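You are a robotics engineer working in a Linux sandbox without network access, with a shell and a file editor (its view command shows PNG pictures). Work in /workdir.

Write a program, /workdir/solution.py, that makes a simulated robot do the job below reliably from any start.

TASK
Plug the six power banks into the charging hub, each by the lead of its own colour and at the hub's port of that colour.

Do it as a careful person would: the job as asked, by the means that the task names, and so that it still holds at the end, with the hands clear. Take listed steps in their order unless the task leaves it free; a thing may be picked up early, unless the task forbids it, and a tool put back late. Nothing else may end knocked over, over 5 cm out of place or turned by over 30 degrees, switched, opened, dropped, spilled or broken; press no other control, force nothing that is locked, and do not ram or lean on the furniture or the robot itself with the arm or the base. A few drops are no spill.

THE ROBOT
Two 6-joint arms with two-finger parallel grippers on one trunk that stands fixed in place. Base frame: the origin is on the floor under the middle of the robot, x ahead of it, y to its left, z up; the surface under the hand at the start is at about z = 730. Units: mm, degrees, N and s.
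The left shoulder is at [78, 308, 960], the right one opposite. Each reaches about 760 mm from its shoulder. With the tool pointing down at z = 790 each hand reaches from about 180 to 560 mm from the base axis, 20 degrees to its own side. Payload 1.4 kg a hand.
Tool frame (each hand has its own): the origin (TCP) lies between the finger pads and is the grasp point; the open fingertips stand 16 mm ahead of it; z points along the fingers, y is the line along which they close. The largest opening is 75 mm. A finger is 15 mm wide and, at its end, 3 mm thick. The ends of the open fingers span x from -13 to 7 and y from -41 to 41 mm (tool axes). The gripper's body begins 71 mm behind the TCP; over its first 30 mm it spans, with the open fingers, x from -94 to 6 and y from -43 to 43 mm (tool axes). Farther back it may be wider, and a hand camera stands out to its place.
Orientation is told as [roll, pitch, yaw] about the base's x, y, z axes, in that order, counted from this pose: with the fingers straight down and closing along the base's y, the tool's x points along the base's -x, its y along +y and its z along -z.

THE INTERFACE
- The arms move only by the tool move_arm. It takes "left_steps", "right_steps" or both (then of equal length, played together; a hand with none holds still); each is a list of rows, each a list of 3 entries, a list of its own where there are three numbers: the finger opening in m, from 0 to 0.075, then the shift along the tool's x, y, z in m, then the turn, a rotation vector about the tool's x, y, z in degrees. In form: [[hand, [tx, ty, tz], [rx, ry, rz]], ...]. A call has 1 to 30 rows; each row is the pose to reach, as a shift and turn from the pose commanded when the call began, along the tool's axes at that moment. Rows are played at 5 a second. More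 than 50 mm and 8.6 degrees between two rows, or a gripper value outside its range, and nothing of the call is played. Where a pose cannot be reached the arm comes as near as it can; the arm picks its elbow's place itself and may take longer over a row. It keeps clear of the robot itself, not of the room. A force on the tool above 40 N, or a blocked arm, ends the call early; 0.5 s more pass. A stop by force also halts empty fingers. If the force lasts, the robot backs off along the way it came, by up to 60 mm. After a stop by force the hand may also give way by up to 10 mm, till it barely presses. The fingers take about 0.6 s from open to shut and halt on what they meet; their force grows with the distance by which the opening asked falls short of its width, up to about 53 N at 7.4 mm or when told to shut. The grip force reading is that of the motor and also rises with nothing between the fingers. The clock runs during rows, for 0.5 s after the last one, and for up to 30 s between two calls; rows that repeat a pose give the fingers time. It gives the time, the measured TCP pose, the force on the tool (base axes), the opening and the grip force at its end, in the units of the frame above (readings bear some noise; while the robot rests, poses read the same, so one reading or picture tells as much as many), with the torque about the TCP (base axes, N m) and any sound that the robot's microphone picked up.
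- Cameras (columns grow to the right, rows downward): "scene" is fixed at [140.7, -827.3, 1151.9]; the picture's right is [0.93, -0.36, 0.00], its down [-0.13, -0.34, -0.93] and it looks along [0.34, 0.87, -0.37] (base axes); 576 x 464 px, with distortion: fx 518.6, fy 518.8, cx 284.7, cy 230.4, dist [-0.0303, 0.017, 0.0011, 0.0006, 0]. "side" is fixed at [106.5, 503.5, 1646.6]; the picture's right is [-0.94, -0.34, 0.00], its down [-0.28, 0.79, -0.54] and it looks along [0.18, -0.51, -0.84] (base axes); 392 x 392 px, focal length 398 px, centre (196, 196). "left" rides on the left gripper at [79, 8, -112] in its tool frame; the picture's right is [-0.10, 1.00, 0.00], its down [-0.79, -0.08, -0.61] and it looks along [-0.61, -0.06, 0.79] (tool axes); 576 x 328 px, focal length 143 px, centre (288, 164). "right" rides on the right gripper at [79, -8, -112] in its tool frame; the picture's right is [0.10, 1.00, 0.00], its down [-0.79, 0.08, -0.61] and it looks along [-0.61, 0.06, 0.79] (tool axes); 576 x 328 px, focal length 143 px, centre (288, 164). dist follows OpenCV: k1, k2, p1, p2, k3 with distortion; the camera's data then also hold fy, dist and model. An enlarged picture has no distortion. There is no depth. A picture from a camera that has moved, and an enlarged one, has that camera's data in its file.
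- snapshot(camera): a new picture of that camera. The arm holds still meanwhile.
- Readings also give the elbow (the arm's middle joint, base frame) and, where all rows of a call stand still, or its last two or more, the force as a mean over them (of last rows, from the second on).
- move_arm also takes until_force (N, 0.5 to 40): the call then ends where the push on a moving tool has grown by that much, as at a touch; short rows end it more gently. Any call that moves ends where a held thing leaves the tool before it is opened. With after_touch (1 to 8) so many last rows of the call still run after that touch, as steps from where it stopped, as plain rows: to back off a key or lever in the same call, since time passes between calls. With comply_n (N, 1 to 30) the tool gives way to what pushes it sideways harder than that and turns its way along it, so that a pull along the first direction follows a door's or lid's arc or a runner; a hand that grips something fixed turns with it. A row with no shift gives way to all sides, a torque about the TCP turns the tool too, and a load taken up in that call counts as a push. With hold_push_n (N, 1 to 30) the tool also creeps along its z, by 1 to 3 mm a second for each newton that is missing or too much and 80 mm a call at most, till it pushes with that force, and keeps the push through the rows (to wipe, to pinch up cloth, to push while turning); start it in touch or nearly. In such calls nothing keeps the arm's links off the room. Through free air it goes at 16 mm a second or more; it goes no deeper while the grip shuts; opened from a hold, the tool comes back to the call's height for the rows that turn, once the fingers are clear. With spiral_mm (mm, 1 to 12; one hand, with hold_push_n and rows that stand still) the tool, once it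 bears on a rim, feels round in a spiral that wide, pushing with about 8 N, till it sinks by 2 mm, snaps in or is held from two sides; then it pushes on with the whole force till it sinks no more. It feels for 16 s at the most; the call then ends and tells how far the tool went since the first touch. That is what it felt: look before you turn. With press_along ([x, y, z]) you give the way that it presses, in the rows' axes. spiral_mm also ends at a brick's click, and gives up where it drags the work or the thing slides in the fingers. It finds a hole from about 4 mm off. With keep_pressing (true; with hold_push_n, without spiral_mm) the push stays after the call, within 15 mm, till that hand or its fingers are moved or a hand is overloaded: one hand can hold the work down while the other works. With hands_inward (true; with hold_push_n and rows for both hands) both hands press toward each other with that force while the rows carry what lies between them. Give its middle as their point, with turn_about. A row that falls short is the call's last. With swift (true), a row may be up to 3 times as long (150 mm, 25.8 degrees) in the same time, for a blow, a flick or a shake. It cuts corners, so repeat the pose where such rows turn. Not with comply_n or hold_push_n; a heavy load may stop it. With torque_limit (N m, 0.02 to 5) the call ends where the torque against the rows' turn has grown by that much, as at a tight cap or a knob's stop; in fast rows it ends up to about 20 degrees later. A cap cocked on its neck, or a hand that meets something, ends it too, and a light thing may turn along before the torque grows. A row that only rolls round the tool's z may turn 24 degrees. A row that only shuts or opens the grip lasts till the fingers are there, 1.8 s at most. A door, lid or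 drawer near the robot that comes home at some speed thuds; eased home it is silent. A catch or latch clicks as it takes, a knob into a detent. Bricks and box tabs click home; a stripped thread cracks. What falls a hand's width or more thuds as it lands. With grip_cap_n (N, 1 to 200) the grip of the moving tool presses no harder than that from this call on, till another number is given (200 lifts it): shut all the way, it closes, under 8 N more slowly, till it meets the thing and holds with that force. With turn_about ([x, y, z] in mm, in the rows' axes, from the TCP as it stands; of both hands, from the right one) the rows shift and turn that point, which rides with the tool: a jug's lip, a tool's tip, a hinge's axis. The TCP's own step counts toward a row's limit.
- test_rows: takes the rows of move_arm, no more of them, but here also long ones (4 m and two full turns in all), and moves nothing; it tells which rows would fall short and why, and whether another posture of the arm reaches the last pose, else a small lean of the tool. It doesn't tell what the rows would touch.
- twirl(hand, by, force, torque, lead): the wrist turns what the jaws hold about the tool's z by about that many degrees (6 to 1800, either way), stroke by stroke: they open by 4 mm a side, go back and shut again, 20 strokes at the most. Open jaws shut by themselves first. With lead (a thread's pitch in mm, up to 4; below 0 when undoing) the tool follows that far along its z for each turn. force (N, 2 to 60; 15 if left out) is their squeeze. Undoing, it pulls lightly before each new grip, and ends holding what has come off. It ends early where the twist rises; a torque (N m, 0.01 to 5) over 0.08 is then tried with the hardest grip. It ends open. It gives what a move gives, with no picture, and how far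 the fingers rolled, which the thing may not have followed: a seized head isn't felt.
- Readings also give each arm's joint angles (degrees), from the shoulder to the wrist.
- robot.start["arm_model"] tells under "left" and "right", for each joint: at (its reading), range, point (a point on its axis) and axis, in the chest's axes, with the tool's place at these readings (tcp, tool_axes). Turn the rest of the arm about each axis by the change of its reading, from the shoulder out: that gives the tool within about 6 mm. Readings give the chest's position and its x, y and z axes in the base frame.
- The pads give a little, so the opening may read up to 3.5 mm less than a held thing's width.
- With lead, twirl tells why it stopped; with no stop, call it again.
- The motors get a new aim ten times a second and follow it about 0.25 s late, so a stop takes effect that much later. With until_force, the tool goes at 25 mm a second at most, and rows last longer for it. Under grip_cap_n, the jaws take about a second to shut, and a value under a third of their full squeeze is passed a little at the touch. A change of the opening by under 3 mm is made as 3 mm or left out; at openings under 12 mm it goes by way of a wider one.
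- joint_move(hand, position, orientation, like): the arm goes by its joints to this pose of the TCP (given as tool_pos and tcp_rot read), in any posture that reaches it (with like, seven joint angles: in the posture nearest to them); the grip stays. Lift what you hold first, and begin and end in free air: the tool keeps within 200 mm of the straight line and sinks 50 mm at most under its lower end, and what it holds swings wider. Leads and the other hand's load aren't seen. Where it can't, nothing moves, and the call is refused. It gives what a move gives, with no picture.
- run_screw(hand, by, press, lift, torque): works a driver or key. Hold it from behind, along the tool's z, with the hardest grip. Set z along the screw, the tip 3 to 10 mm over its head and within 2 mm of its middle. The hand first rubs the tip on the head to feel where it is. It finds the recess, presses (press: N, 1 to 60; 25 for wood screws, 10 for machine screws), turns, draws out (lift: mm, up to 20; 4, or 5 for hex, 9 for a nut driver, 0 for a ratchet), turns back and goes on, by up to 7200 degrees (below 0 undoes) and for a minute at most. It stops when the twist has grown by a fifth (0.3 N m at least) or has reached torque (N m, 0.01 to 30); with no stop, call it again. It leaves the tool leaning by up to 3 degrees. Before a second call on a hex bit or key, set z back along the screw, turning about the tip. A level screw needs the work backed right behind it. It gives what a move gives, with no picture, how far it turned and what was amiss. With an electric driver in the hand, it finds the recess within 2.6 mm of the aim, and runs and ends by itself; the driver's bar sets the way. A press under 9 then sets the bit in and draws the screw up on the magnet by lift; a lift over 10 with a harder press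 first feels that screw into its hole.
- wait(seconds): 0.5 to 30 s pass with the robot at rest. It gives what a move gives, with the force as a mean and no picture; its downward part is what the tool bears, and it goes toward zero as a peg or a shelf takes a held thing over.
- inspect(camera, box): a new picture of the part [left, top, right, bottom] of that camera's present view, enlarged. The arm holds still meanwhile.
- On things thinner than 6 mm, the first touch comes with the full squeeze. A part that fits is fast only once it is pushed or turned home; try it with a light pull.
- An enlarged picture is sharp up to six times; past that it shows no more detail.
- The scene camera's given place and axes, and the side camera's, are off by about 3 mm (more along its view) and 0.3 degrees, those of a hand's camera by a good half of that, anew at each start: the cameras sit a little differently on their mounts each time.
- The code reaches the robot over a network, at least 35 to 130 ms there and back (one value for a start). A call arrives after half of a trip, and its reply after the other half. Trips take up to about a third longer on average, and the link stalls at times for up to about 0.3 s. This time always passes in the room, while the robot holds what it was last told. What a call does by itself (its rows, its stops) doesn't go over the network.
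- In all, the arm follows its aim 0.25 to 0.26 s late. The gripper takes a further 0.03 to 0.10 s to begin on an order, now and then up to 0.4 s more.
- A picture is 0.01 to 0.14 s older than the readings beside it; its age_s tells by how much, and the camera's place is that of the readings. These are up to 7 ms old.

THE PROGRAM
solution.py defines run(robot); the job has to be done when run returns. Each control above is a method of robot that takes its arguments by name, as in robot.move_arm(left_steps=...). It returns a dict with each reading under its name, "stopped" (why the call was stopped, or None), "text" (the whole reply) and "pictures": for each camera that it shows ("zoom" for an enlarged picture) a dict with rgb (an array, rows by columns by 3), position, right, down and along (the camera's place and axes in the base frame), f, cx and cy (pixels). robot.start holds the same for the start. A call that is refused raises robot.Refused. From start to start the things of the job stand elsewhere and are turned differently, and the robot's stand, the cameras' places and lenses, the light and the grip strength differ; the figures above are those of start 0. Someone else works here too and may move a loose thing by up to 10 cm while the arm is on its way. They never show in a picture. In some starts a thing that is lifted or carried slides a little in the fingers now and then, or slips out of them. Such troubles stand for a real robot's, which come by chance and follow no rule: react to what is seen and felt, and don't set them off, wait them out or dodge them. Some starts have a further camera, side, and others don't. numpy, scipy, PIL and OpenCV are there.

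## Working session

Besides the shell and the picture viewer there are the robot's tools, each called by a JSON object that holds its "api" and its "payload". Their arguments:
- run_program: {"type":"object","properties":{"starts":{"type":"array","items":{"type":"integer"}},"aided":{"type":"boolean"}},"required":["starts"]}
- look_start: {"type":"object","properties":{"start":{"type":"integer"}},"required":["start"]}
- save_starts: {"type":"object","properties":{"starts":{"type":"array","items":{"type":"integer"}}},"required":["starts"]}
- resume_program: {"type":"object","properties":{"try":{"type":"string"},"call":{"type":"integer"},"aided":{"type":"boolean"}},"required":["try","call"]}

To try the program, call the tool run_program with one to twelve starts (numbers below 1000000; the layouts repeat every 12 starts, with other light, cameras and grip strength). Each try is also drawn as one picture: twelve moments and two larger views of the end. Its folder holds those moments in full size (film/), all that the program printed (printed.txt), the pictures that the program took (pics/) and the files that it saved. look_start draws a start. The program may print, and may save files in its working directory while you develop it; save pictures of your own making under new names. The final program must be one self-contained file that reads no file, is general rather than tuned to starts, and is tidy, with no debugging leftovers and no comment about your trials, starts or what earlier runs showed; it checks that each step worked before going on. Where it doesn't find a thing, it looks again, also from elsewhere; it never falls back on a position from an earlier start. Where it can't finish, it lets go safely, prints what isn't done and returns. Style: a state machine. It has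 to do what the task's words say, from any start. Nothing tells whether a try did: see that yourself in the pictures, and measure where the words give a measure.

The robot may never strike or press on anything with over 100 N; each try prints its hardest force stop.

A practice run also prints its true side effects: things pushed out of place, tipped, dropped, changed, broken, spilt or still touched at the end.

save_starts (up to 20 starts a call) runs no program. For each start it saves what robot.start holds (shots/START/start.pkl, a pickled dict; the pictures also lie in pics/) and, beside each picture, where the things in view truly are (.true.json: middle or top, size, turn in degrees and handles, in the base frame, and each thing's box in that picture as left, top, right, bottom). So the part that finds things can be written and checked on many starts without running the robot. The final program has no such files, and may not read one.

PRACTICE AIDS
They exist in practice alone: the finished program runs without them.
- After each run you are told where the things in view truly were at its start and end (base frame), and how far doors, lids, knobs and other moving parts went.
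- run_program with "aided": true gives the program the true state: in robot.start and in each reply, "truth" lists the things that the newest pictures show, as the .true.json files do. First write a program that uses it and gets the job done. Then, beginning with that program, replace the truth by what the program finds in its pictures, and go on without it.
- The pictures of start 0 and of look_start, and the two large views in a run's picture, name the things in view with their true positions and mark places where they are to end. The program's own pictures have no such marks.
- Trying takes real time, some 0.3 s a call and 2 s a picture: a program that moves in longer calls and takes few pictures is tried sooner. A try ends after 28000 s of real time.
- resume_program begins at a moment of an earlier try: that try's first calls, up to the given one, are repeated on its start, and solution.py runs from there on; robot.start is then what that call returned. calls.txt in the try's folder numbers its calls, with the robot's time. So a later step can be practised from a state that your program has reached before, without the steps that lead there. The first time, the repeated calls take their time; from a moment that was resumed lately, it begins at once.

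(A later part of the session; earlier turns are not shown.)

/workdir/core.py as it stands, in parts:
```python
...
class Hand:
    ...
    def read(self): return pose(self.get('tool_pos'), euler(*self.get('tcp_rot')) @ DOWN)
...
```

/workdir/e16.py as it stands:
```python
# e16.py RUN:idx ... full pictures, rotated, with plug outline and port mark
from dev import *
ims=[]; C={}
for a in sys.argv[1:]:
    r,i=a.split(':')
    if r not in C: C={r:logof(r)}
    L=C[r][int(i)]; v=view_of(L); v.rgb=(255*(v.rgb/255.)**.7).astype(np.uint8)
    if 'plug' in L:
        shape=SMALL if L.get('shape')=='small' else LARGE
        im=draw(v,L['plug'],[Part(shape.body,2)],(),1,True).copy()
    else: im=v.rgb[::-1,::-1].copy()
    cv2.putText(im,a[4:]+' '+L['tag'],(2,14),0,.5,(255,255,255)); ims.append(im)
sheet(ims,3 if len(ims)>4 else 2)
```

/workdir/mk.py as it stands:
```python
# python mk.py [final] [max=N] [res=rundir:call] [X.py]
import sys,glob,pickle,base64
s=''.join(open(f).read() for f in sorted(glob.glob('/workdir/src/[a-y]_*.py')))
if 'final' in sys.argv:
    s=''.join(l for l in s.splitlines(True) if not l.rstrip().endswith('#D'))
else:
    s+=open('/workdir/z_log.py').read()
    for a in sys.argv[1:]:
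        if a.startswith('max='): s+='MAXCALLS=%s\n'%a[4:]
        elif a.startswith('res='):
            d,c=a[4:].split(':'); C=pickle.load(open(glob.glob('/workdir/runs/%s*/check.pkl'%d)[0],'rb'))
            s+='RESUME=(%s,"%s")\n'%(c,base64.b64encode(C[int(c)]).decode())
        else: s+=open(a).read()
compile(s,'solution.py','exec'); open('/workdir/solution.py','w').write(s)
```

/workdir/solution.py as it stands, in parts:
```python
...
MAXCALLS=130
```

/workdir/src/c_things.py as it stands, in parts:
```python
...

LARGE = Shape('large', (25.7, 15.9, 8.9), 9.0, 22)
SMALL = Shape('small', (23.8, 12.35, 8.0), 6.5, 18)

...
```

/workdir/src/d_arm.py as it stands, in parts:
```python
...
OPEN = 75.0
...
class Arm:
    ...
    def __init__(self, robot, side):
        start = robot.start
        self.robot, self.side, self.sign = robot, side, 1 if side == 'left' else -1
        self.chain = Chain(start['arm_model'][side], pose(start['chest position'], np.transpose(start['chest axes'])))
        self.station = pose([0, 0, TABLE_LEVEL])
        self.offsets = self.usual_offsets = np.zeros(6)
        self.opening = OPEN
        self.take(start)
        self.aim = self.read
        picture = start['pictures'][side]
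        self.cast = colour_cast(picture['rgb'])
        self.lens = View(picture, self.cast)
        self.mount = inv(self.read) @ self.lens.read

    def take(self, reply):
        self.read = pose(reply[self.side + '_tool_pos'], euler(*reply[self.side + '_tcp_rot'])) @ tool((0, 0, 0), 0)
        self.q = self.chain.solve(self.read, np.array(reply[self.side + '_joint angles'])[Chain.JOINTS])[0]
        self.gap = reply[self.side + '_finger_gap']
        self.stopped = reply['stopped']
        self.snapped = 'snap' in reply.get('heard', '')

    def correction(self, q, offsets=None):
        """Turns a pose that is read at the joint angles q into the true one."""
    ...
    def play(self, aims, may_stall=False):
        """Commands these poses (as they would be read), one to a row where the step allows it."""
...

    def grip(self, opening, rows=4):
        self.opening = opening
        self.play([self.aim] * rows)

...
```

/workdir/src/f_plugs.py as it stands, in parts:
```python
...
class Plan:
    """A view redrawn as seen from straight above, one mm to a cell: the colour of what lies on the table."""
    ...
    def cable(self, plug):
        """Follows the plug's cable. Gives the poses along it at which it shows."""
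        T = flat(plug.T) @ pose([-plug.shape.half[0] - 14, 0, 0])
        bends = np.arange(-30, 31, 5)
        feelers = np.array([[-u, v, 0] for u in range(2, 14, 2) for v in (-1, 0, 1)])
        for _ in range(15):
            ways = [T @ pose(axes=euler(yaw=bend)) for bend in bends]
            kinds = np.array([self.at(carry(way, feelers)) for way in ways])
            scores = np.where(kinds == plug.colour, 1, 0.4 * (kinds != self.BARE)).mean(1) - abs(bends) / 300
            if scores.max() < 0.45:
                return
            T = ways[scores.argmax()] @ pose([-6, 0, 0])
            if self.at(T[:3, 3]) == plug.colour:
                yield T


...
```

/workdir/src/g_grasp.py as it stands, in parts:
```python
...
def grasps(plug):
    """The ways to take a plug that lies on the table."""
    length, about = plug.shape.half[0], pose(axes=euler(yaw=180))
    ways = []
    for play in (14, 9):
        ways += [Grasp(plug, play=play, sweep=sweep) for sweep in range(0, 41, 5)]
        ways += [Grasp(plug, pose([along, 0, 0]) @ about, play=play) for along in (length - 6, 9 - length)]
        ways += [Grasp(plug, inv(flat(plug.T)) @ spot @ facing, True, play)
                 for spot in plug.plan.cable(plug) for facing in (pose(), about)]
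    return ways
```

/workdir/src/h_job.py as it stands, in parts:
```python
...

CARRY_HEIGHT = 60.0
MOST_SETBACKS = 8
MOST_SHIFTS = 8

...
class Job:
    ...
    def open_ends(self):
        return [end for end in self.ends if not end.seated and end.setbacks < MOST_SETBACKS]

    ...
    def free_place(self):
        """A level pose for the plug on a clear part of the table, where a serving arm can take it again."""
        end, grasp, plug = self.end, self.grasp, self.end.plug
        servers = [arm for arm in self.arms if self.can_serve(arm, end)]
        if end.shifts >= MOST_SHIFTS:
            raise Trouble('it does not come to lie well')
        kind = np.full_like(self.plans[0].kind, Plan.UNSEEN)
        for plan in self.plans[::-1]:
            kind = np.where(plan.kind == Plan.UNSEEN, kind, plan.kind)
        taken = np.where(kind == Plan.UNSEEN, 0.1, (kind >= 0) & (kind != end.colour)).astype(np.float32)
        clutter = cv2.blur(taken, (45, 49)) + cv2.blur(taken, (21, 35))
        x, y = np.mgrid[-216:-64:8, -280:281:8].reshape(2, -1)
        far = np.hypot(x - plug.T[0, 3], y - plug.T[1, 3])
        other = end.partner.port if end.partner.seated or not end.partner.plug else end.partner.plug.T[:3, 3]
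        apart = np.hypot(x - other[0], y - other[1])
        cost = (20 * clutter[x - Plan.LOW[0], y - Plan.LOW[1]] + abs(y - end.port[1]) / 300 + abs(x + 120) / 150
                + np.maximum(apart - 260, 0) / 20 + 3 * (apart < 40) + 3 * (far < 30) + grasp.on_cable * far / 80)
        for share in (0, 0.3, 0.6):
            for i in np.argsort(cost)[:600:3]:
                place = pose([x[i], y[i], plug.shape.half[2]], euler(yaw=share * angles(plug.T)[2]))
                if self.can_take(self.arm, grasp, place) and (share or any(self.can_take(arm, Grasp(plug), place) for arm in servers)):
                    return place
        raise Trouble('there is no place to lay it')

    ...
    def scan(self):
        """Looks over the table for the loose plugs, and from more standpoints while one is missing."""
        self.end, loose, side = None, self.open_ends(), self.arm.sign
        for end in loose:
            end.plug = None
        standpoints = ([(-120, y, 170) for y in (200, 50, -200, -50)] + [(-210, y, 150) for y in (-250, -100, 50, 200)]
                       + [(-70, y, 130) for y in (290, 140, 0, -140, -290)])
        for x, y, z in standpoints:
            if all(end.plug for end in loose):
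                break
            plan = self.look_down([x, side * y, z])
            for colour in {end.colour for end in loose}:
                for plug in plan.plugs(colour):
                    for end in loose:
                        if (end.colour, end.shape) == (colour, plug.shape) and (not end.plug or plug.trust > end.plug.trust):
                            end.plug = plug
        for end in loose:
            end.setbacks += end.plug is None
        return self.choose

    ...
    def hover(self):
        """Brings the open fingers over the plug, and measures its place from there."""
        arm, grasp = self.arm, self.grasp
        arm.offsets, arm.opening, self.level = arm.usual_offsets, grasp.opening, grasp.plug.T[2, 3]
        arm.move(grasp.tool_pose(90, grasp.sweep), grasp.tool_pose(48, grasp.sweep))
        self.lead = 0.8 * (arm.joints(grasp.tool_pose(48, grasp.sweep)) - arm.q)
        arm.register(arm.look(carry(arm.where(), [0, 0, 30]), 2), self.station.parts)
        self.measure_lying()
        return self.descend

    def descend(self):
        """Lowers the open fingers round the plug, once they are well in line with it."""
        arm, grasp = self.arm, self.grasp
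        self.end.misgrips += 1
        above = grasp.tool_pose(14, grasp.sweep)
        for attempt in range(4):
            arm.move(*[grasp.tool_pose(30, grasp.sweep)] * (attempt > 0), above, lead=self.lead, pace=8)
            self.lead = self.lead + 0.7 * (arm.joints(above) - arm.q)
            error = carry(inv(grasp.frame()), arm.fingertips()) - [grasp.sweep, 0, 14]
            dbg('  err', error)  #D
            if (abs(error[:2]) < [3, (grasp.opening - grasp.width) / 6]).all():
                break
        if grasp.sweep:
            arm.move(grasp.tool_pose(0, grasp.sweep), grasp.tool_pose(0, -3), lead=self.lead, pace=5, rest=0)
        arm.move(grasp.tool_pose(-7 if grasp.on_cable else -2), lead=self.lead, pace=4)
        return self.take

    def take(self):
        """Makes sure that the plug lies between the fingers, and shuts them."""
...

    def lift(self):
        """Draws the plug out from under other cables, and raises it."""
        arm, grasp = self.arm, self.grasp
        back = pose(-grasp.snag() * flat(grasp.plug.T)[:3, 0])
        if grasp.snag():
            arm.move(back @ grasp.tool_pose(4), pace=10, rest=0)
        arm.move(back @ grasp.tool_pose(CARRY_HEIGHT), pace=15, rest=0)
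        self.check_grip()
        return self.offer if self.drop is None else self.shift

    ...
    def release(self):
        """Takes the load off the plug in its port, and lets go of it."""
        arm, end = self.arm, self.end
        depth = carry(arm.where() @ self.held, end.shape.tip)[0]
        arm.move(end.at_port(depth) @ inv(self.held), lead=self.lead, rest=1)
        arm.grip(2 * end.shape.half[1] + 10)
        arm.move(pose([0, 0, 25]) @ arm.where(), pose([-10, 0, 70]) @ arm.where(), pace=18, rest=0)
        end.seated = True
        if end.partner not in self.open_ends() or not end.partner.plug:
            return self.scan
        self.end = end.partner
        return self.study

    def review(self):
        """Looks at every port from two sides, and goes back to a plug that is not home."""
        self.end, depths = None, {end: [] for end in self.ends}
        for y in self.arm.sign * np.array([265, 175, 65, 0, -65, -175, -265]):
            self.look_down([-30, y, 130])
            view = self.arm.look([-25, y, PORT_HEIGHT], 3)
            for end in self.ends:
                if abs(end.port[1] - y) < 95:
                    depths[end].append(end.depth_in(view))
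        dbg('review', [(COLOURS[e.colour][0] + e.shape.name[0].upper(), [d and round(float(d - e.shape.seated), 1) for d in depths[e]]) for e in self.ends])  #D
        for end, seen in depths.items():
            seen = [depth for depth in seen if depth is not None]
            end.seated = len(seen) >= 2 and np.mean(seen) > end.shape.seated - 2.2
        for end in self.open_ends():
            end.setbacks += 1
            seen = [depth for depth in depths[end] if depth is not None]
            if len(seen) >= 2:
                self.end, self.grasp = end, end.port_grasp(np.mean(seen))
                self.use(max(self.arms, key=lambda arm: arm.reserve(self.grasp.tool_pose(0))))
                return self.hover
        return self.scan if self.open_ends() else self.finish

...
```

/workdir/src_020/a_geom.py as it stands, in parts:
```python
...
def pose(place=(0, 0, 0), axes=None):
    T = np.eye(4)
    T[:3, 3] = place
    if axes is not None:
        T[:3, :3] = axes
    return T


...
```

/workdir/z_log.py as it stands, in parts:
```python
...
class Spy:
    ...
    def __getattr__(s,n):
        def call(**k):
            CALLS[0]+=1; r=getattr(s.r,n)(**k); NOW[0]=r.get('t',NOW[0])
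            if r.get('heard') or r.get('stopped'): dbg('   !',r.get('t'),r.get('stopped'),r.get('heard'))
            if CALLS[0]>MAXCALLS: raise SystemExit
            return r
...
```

```bash
cd /workdir && cut -c1-150 runs/021_start0/out.txt; echo =====; cut -c1-150 runs/021_start3/out.txt
```

```text
> scan  @20 23s
choose gL(-91,-231,1):0.0/5.3 gS(-87,-275,2):-0.0/7.0 bL(-58,52,-13):1.1/2.7 bS(-46,94,-19):-0.0/4.3 rL(-59,185,0):0.0/2.8 rS(-58,142,0):-0.0/2.4 pL(-
> study red small plug @27 31s
  study [-58.8 142.0 4.0] [-0.6 0.4 -0.9] 1.50 #13
  grasp left firm play 14 sweep 0 cost -0.0 first -0.0 snag 0 
  lying 0.86 [-1.9 -0.2 1.9] 5.9 [0.1 0.9 -1.0] corner [5.0 -1.1 54.0] #15
  err [-0.4 1.0 -1.0]
  lying 0.89 [2.3 -0.2 -2.7] 3.1 [-0.4 0.1 -0.6] corner [-4.2 1.9 3.0] #16
  lying 0.89 [-0.2 0.3 -0.4] 2.8 [-0.2 0.0 -0.5] corner [-0.5 1.2 2.9] #17
   ! 48.2 stopped in row 1 (left hand): the force on the tool passed its limit at 40 N (the readings are from after the stop); the commanded pose is n
TROUBLE the left arm was stopped: stopped in row 1 (left hand): the force on the tool passed its limit at 40 N (the readings are from after the stop);
> scan  @42 52s
choose gL(-91,-231,1):0.0/4.3 gS(-87,-275,4):-0.0/6.0 bL(-44,49,-23):1.2/3.4 bS(-44,72,-35):1.6/5.7 rL(-27,194,-2):0.0/5.3 rS(-48,140,0):3.0/6.3 pL(-1
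> study yellow large plug @49 60s
  study [-77.7 -39.6 4.5] [-1.6 -0.2 -9.8] 1.56 #22
  grasp right firm play 14 sweep 0 cost 0.0 first 0.0 snag 0 
  lying 0.92 [-1.3 0.4 1.5] 6.0 [-1.0 0.2 -10.0] corner [7.1 0.3 49.3] #24
  err [1.2 -1.1 0.3]
  lying 0.71 [-1.7 -0.3 1.6] 7.6 [-0.6 -3.7 -9.8] corner [3.3 0.8 -1.2] #25
  lying 0.79 [1.1 -0.3 -1.1] 6.5 [-0.7 -2.4 -10.1] corner [0.4 0.6 -0.0] #26
  gap 14.7 [0.2 1.9 0.3]
> offer  @62 76s
  held 0.79 [0.0 -1.4 -0.2] [-0.0 2.6 1.1] gap 14.7 seat [-0.1 -1.4 -0.4 -0.0 4.3 1.1] #28
  tip [0.7 -0.2 0.7] #30 
  go [0.5 -0.2 0.7]
   ! 90.1 None snap
  tip [8.3 0.3 1.0] #31 
  F 22
> study yellow small plug @76 95s
  study [-59.6 -98.0 4.0] [1.2 -0.1 0.2] 1.41 #33
  grasp right firm play 14 sweep 0 cost -0.0 first -0.0 snag 0 
  lying 0.88 [-2.0 0.2 2.2] 6.3 [0.6 1.4 0.2] corner [8.6 -1.3 48.7] #35
  err [-2.3 -2.1 -2.2]
  lying 0.81 [-1.1 -0.0 0.6] 6.9 [0.8 0.5 0.7] corner [2.9 -0.7 -0.7] #36
  gap 11.3 [2.9 -0.7 -0.7]
> offer  @87 108s
  held 0.67 [-1.1 -1.5 0.8] [1.3 1.7 2.0] gap 11.3 seat [-4.1 -1.5 1.6 1.3 1.0 2.0] #38
  tip [-3.1 1.5 0.7] #40 
  held 0.65 [-0.1 -0.0 -0.2] [0.5 -1.6 -0.2] gap 11.3 seat [-1.0 -1.4 -0.1 1.8 -0.6 1.8] #38
  tip [-0.7 -0.3 -2.5] #41 
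  tip [-0.7 0.9 -0.6] #42 
  go [-0.2 0.9 -0.9]
  tip [3.7 1.0 -0.9] #43 
  F 18
   ! 134.1 None snap
  tip [6.6 1.8 -0.5] #44 
  F 22
> scan  @107 139s
choose gL(-92,-232,3):0.1/4.4 gS(-88,-276,4):-0.0/6.1 bL(-43,49,-22):0.8/3.0 bS(-44,72,-31):1.6/5.5 rL(-27,193,-2):1.0/6.4 rS(-48,139,0):3.2/7.0 pL(-1
> study purple small plug @115 147s
  study [-115.1 -135.5 4.0] [-0.1 -0.3 -19.4] 1.36 #50
  grasp right firm play 14 sweep 0 cost -0.0 first -0.0 snag 0 
  lying 0.91 [-2.8 0.8 3.8] 7.8 [-0.2 1.7 -19.5] corner [10.6 2.1 45.5] #52
  err [0.7 -1.8 1.9]
  lying 0.84 [3.0 -1.3 -1.9] 5.9 [-0.2 0.6 -19.3] corner [-5.6 -2.5 0.7] #53
  lying 0.78 [-1.5 -1.2 0.8] 6.7 [-0.5 0.7 -18.9] corner [0.1 -0.1 -0.6] #54
  gap 11.3 [0.7 -0.1 -0.7]
> offer  @128 163s
MAXCALLS
real 319s cpu 12s calls 131 sim 164
=====
> scan  @20 25s
choose gL(-53,-204,-14):0.3/4.4 gS(-64,-246,-18):0.3/6.1 bL(-27,32,5):1.4/2.7 bS(-32,74,7):-0.0/4.2 rL(-47,196,-38):1.0/4.8 rS(-74,161,-38):-0.0/3.8 p
> study blue large plug @24 29s
  study [-27.3 32.3 4.4] [0.5 1.6 7.5] 1.35 #12
  grasp left firm play 14 sweep 0 cost 0.0 first 0.0 snag 21 
  lying 0.86 [-2.1 -0.1 2.4] 6.8 [0.1 2.3 7.0] corner [5.9 -4.7 54.2] #14
  err [-1.0 3.0 -1.8]
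  err [0.4 1.1 0.2]
  lying 0.77 [-1.1 0.3 -0.6] 6.2 [0.7 1.0 7.0] corner [1.6 -1.1 1.2] #15
  gap 14.7 [1.4 -0.5 0.3]
> offer  @37 45s
  held 0.73 [0.4 1.3 0.3] [-0.1 -0.6 -0.8] gap 14.7 seat [-1.4 1.3 -0.8 -0.1 -1.6 -0.8] #17
  tip [-0.8 -0.3 -0.1] #19 
  go [0.4 -0.4 -0.7]
   ! 59.6 None snap
  tip [8.2 -0.5 -0.4] #20 
  F 22
> study blue small plug @51 64s
  study [-33.1 76.7 4.0] [1.2 0.5 0.4] 1.27 #22
  grasp left (array([-43.8, 1.6]), np.float64(-5.0)) play 14 sweep 0 cost 5.8 first -0.0 snag 0 drop [-72.0 64.0] 0
  lying 0.83 [-3.2 0.7 4.1] 8.1 [1.3 4.1 -1.6] corner [7.0 -4.0 55.6] #24
  err [-2.1 1.3 -2.2]
  gap 2.0 [-1.5 -0.6 -0.7]
> study blue small plug @66 84s
  study [-53.7 64.0 4.1] [2.7 -0.2 -12.0] 1.30 #26
  grasp right firm play 14 sweep 0 cost 0.1 first 0.1 snag 0 
  lying 0.90 [-3.1 1.0 3.0] 7.1 [1.0 2.3 -11.9] corner [6.1 -0.7 49.4] #28
  err [3.1 0.2 4.5]
  err [0.1 -1.4 0.0]
  lying 0.83 [10.7 3.9 -1.7] 5.4 [0.5 1.5 -10.5] corner [-9.6 -4.9 0.7] #29
  lying 0.81 [3.9 0.3 -0.1] 5.3 [0.4 0.6 -10.7] corner [-7.2 -2.3 0.8] #30
  lying 0.73 [2.1 0.8 -0.3] 5.0 [0.3 -0.2 -10.6] corner [-7.3 -2.1 1.0] #31
  lying 0.78 [1.2 1.3 0.1] 5.1 [0.1 0.0 -10.7] corner [-6.9 -2.0 1.1] #32
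  lying 0.76 [1.9 2.2 0.5] 5.6 [-0.0 0.3 -10.7] corner [-6.0 -1.7 0.7] #33
  gap 11.2 [-5.6 -0.1 0.4]
> offer  @87 110s
   ! 113.5 None pop
  held 0.58 [0.3 1.9 0.7] [0.2 3.3 1.3] gap 11.2 seat [6.1 1.9 0.7 0.1 0.4 1.3] #35
  tip [-1.2 0.6 1.2] #37 
  held 0.56 [0.0 -0.2 -0.1] [1.0 -0.8 0.8] gap 11.2 seat [7.6 1.8 -0.1 1.2 -0.4 2.1] #35
  go [0.3 0.7 0.6]
  tip [3.7 1.1 0.3] #38 
  F 18
   ! 130.2 None snap
  tip [6.4 1.1 2.1] #39 
  F 22
> scan  @103 135s
choose gL(-53,-205,-10):0.0/3.0 gS(-64,-246,-14):-0.0/4.7 rL(-46,197,-36):0.0/2.9 rS(-74,161,-38):-0.0/2.3 pL(-87,-185,7):1.1/4.9 pS(-111,-109,26):-0.
> study yellow large plug @110 143s
  study [-45.2 -12.5 4.5] [0.0 0.6 16.0] 1.27 #44
  grasp left firm play 14 sweep 0 cost 0.0 first 0.0 snag 0 
  lying 0.90 [-1.6 -0.2 1.7] 6.3 [0.2 1.1 14.7] corner [3.3 -4.9 53.6] #46
  err [0.5 0.5 2.3]
  lying 0.91 [-0.4 1.3 0.1] 6.3 [0.7 0.8 14.6] corner [-1.3 1.1 -2.5] #47
  gap 14.7 [-0.1 -0.3 -2.8]
> offer  @121 156s
  held 0.70 [0.7 0.9 -1.6] [-0.0 -0.8 0.2] gap 14.7 seat [1.9 0.9 1.0 -0.0 -1.2 0.2] #49
  tip [0.8 0.3 -0.1] #51 
  go [0.5 0.3 0.1]
   ! 170.3 None snap
MAXCALLS
real 369s cpu 10s calls 131 sim 170
```

```bash
cd /workdir && sed -n 30,44p runs/021_start0/calls.txt; ls runs/021_start3/film; python e16.py 021_start3:25 021_start3:27 021_start3:29 021_start3:33 021_start3:34 021_start3:36 021_start0:14 021_start0:16 021_start0:17
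```

```text
30 34.9 s inspect
31 37.3 s move_arm
32 41.1 s move_arm
33 41.2 s inspect
34 41.5 s inspect
35 43.4 s move_arm
36 45.1 s move_arm
37 45.2 s inspect
38 47.1 s move_arm
39 47.3 s inspect
40 48.2 s move_arm
41 50.3 s move_arm
42 52.0 s move_arm
43 53.8 s move_arm
44 54.0 s inspect
00_0s.png
01_12s.png
02_32s.png
03_43s.png
04_56s.png
05_71s.png
06_82s.png
07_101s.png
08_114s.png
09_130s.png
10_155s.png
11_170s.png
```

View /workdir/v/m.png

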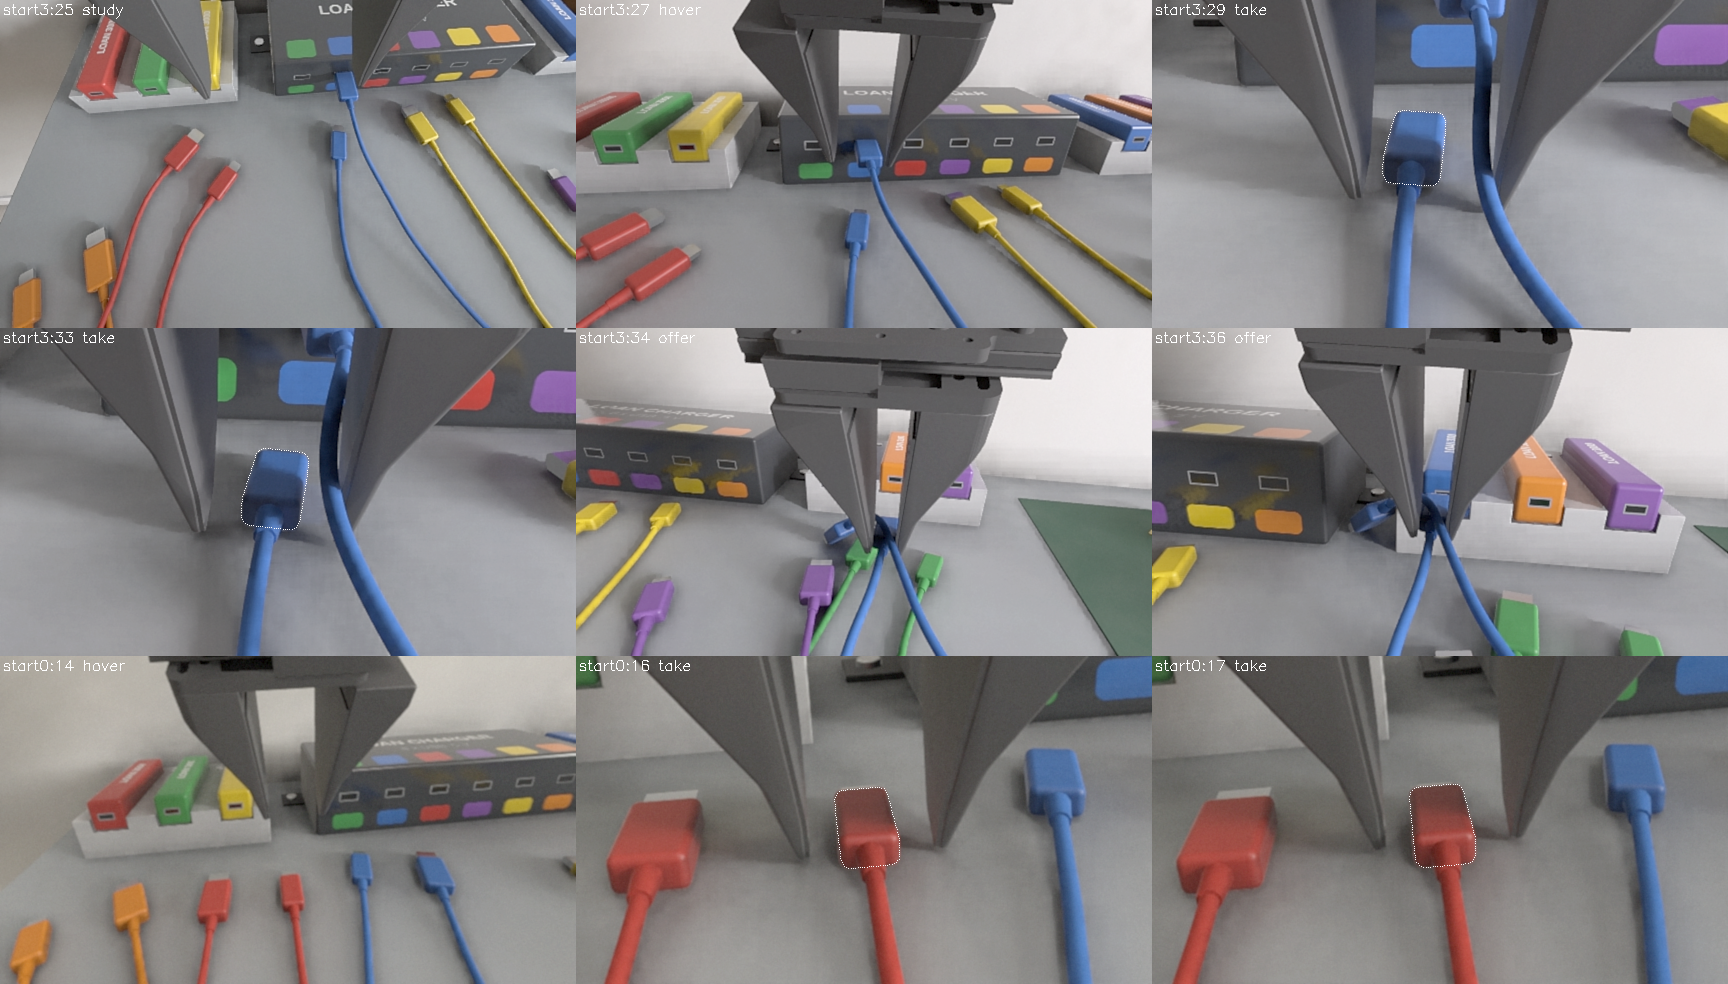

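View /workdir/runs/021_start3/film.png

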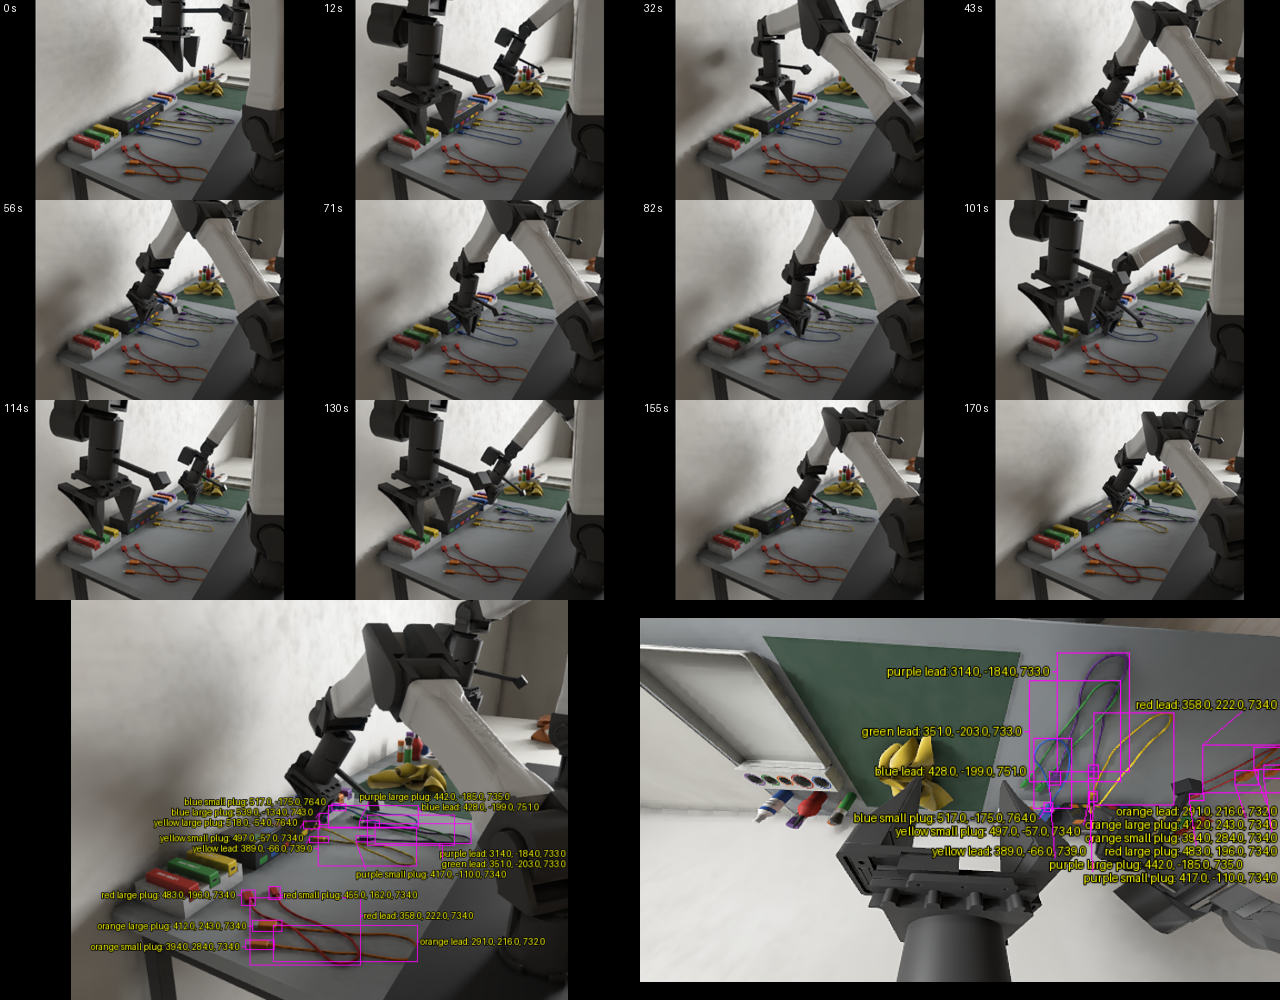

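```bash
cd /workdir && cat > x3.py <<'EOF'
def run(robot):
    def show(r): print(r['t'],r['stopped'],r['left_tool_pos'],r['left_tcp_rot'],r['left_ft_force'],r['left_wrist_torque'],r['left_finger_gap'],r['left_joint angles'])
    r=robot.wait(seconds=0.5); show(r)
    robot.snapshot(camera='left'); 
    r=robot.move_arm(left_steps=[[0,[0,0,0],[0,0,0]]]*4); show(r); print(r['text'][:600])
    robot.snapshot(camera='left')
    r=robot.wait(seconds=0.5); show(r)
EOF
python mk.py x3.py; python e16.py 021_start0:9 021_start0:12 021_start0:18 021_start0:19; ls runs/021_start0/film
```

```text
00_0s.png
01_11s.png
02_30s.png
03_41s.png
04_54s.png
05_66s.png
06_83s.png
07_97s.png
08_111s.png
09_126s.png
10_150s.png
11_165s.png
```

{"api": "resume_program", "payload": {"try": "021_start0", "call": 39}}

```text
start 0: the program ran to its end; ended at 52 s after 5 calls; force stops 0; side effects: loan red small is still touched; picture: runs/022_start0/film.png
truly, at the start (base frame, mm): orange lead middle [355.0, 100.0, 732.0]; orange large plug middle [474.0, 134.0, 734.0], turned -64.0 degrees; orange small plug middle [455.0, 173.0, 734.0], turned -64.0 degrees; red lead middle [349.0, 65.0, 732.0]; red large plug middle [472.0, 85.0, 734.0], turned -91.0 degrees; red small plug middle [471.0, 41.0, 734.0], turned -91.0 degrees; blue lead middle [361.0, 6.0, 732.0]; blue large plug middle [473.0, -48.0, 734.0], turned -105.0 degrees; blue small plug middle [484.0, -5.0, 734.0], turned -105.0 degrees; yellow lead middle [329.0, -140.0, 732.0]; yellow large plug middle [453.0, -140.0, 734.0], turned -100.0 degrees; yellow small plug middle [445.0, -183.0, 734.0], turned -100.0 degrees; purple lead middle [292.0, -216.0, 732.0]; purple large plug middle [400.0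, -277.0, 734.0], turned -109.0 degrees; purple small plug middle [414.0, -236.0, 734.0], turned -109.0 degrees; green lead middle [317.0, -361.0, 732.0]
truly, at the end (base frame, mm): orange lead middle [352.0, 102.0, 732.0]; orange large plug middle [471.0, 133.0, 734.0], turned -65.0 degrees; orange small plug middle [454.0, 173.0, 734.0], turned -66.0 degrees; red lead middle [357.0, 62.0, 734.0]; red large plug middle [485.0, 85.0, 734.0], turned -87.0 degrees; red small plug middle [472.0, 38.0, 734.0], turned -91.0 degrees; blue lead middle [359.0, 2.0, 733.0]; blue large plug middle [475.0, -48.0, 734.0], turned -105.0 degrees; blue small plug middle [481.0, -4.0, 734.0], turned -105.0 degrees; yellow lead middle [329.0, -140.0, 732.0]; yellow large plug middle [453.0, -140.0, 734.0], turned -100.0 degrees; yellow small plug middle [445.0, -183.0, 734.0], turned -100.0 degrees; purple lead middle [292.0, -216.0, 732.0]; purple large plug middle [400.0, -277.0, 734.0], turned -109.0 degrees; purple small plug middle [414.0, -236.0, 734.0], turned -109.0 degrees; green lead middle [317.0, -361.0, 732.0]
48.4 None [465.7, 41.6, 745.3] [2.7, -28.6, -4.0] [-5.2, 3.6, 7.2] [-0.16, 0.02, -0.12] 26.2 [35.9, 49.1, 0.0, 92.0, 15.5, 107.0, 29.0]
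50.2 None [468.9, 40.1, 747.1] [2.5, -29.4, -3.9] [-2.8, 2.2, 4.6] [0.01, 0.11, 0.0] 11.3 [35.8, 49.0, 0.0, 92.0, 14.7, 107.2, 28.9]
t: 50.2
left_tool_pos: [468.9, 40.1, 747.1]
left_tcp_rot: [2.5, -29.4, -3.9]
left_ft_force: [-2.8, 2.2, 4.6]
left_mean force: [-3.01, 1.99, 5.31]
left_wrist_torque: [0.01, 0.11, 0.0]
left_finger_gap: 11.3
left_finger_force: 52.8
left_joint angles: [35.8, 49.0, 0.0, 92.0, 14.7, 107.2, 28.9]
left_elbow: [237.9, 172.0, 1133.0]
right_tool_pos: [354.7, -392.2, 942.9]
right_tcp_rot: [0.0, -13.5, 6.0]
right_ft_force: [1.6, -0.1, 0.6]
right_mean force: [1.25, -0.15, 0.01]
right_wrist_torque: [-0.03, -0.02, 0.01]
right_finger_gap: 75.0
right_finger_force: 0.0
right_joint angles: [-17.1, 5.8, 0.0, 106.1
51.5 None [469.2, 39.8, 747.1] [2.4, -29.5, -3.8] [-1.4, 2.5, 3.7] [-0.01, 0.1, -0.04] 11.3 [35.9, 49.0, 0.0, 92.0, 14.6, 107.2, 28.9]
```

```bash
cd /workdir && ls runs/022_start0/pics | tail -8; cp v/m.png v/a.png; python - <<'EOF'
from PIL import Image
import glob
fs=sorted(glob.glob('/workdir/runs/022_start0/pics/*left.png'))[-3:]
a=Image.open('/workdir/v/a.png'); W=Image.new('RGB',(1728,328*3)); W.paste(a,(0,0))
for k,f in enumerate(fs): W.paste(Image.open(f).rotate(180),(576*k,656))
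W.save('/workdir/v/m.png')
EOF
```

```text
048_zoom.json
048_zoom.png
050_left.json
050_left.png
052_left.json
052_left.png
```

View /workdir/v/m.png

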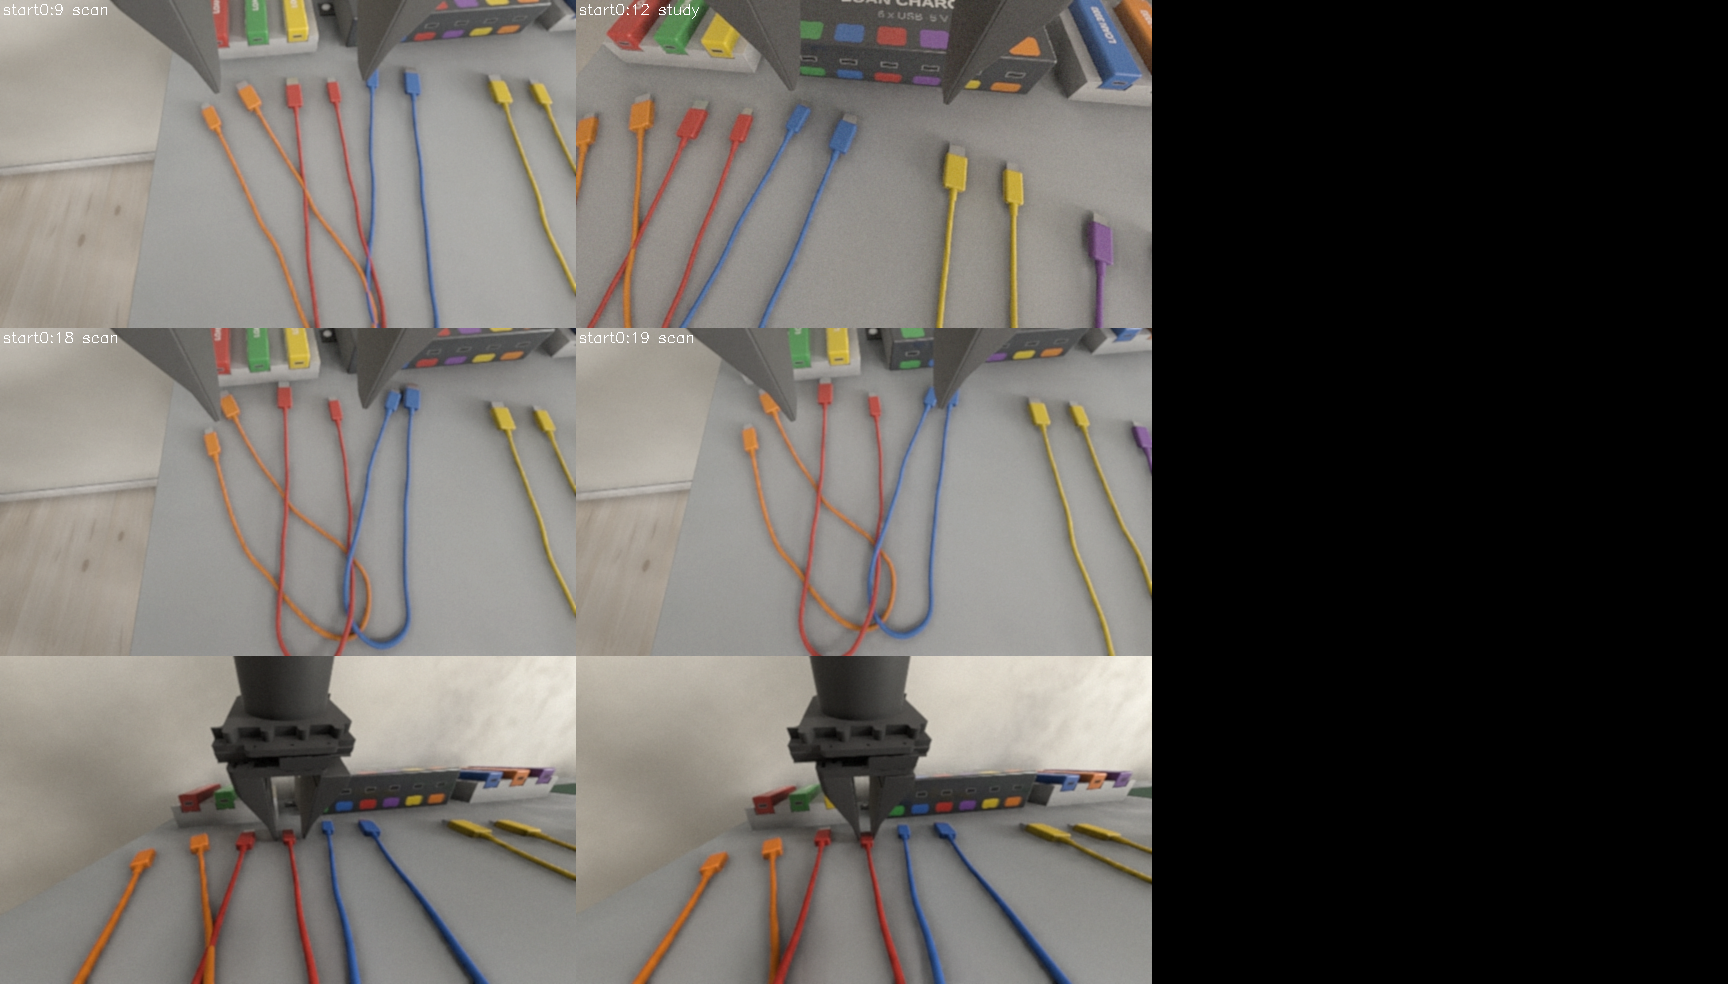

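```bash
cd /workdir && python - <<'EOF'
s=open('src/h_job.py').read()
s=s.replace('''        """Brings the open fingers over the plug, and measures its place from there."""
        arm, grasp = self.arm, self.grasp
        arm.offsets, arm.opening, self.level = arm.usual_offsets, grasp.opening, grasp.plug.T[2, 3]''','''        """Brings the fingers over the plug, and measures its place from there."""
        arm, grasp = self.arm, self.grasp
        arm.offsets, arm.opening, self.level = arm.usual_offsets, NARROW, grasp.plug.T[2, 3]''')
s=s.replace('''        """Lowers the open fingers round the plug, once they are well in line with it."""''','''        """Lowers the fingers round the plug. They open only just above it, so that no cable gets between them."""''')
s=s.replace('''                break
        if grasp.sweep:''','''                break
        arm.grip(grasp.opening)
        if grasp.sweep:''')
s=s.replace("CARRY_HEIGHT = 60.0\n","CARRY_HEIGHT = 60.0\nNARROW = 2.0\n")
s=s.replace('''        clutter = cv2.blur(taken''','''        for seated in (other for other in self.ends if other.seated):
            taken[-130 - Plan.LOW[0]:, int(seated.port[1]) - Plan.LOW[1] + np.arange(-3, 4)] = 1
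        clutter = cv2.blur(taken''')
s=s.replace('''        self.end, loose, side = None, self.open_ends(), self.arm.sign
''','''        if any(arm.heard_pop for arm in self.arms):
            return self.review
        self.end, loose, side = None, self.open_ends(), self.arm.sign
''')
s=s.replace('''        self.end, depths = None, {end: [] for end in self.ends}
''','''        self.end, depths = None, {end: [] for end in self.ends}
        for arm in self.arms:
            arm.heard_pop = False
''')
s=s.replace('''        for end in self.open_ends():
            end.setbacks += 1
            seen = [depth for depth in depths[end] if depth is not None]
            if len(seen) >= 2:
''','''        for end in self.open_ends():
            seen = [depth for depth in depths[end] if depth is not None]
            if len(seen) >= 2:
                end.setbacks += 1
''')
s=s.replace("        if end.partner not in self.open_ends() or not end.partner.plug:","        if end.partner not in self.open_ends() or not end.partner.plug or arm.heard_pop:")
s=s.replace("""    def lift(self):""","""    def lift(self):""")
open('src/h_job.py','w').write(s)
s=open('src/d_arm.py').read()
s=s.replace("        self.opening = OPEN\n        self.take(start)","        self.opening, self.heard_pop = OPEN, False\n        self.take(start)")
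s=s.replace("""reply.get('heard', '')
""","""reply.get('heard', '')
        self.heard_pop |= 'pop' in reply.get('heard', '')
""")
s=s.replace("def grip(self, opening, rows=4):\n        self.opening = opening\n        self.play([self.aim] * rows)","def grip(self, opening):\n        self.opening = opening\n        self.play([self.aim] * 3)")
open('src/d_arm.py','w').write(s)
s=open('src/c_things.py').read()
s=s.replace("9.0, 22)","9.0, 22)").replace("6.5, 18)","6.5, 21)")
open('src/c_things.py','w').write(s)
s=open('src/g_grasp.py').read()
s=s.replace("""                 for spot in plug.plan.cable(plug) for facing in (pose(), about)]""","""                 for spot in plug.plan.cable(plug) for facing in (pose(), about)]""")
open('src/g_grasp.py','w').write(s)
s=open('src/f_plugs.py').read()
s=s.replace("        for _ in range(15):\n            ways","        for _ in range(10):\n            ways")
open('src/f_plugs.py','w').write(s)
s=open('z_log.py').read()
s=s.replace("if CALLS[0]>MAXCALLS: raise SystemExit","if CALLS[0]>MAXCALLS: raise SystemExit")
open('z_log.py','w').write(s)
EOF
python mk.py max=1100
```

```text
(no output)
```

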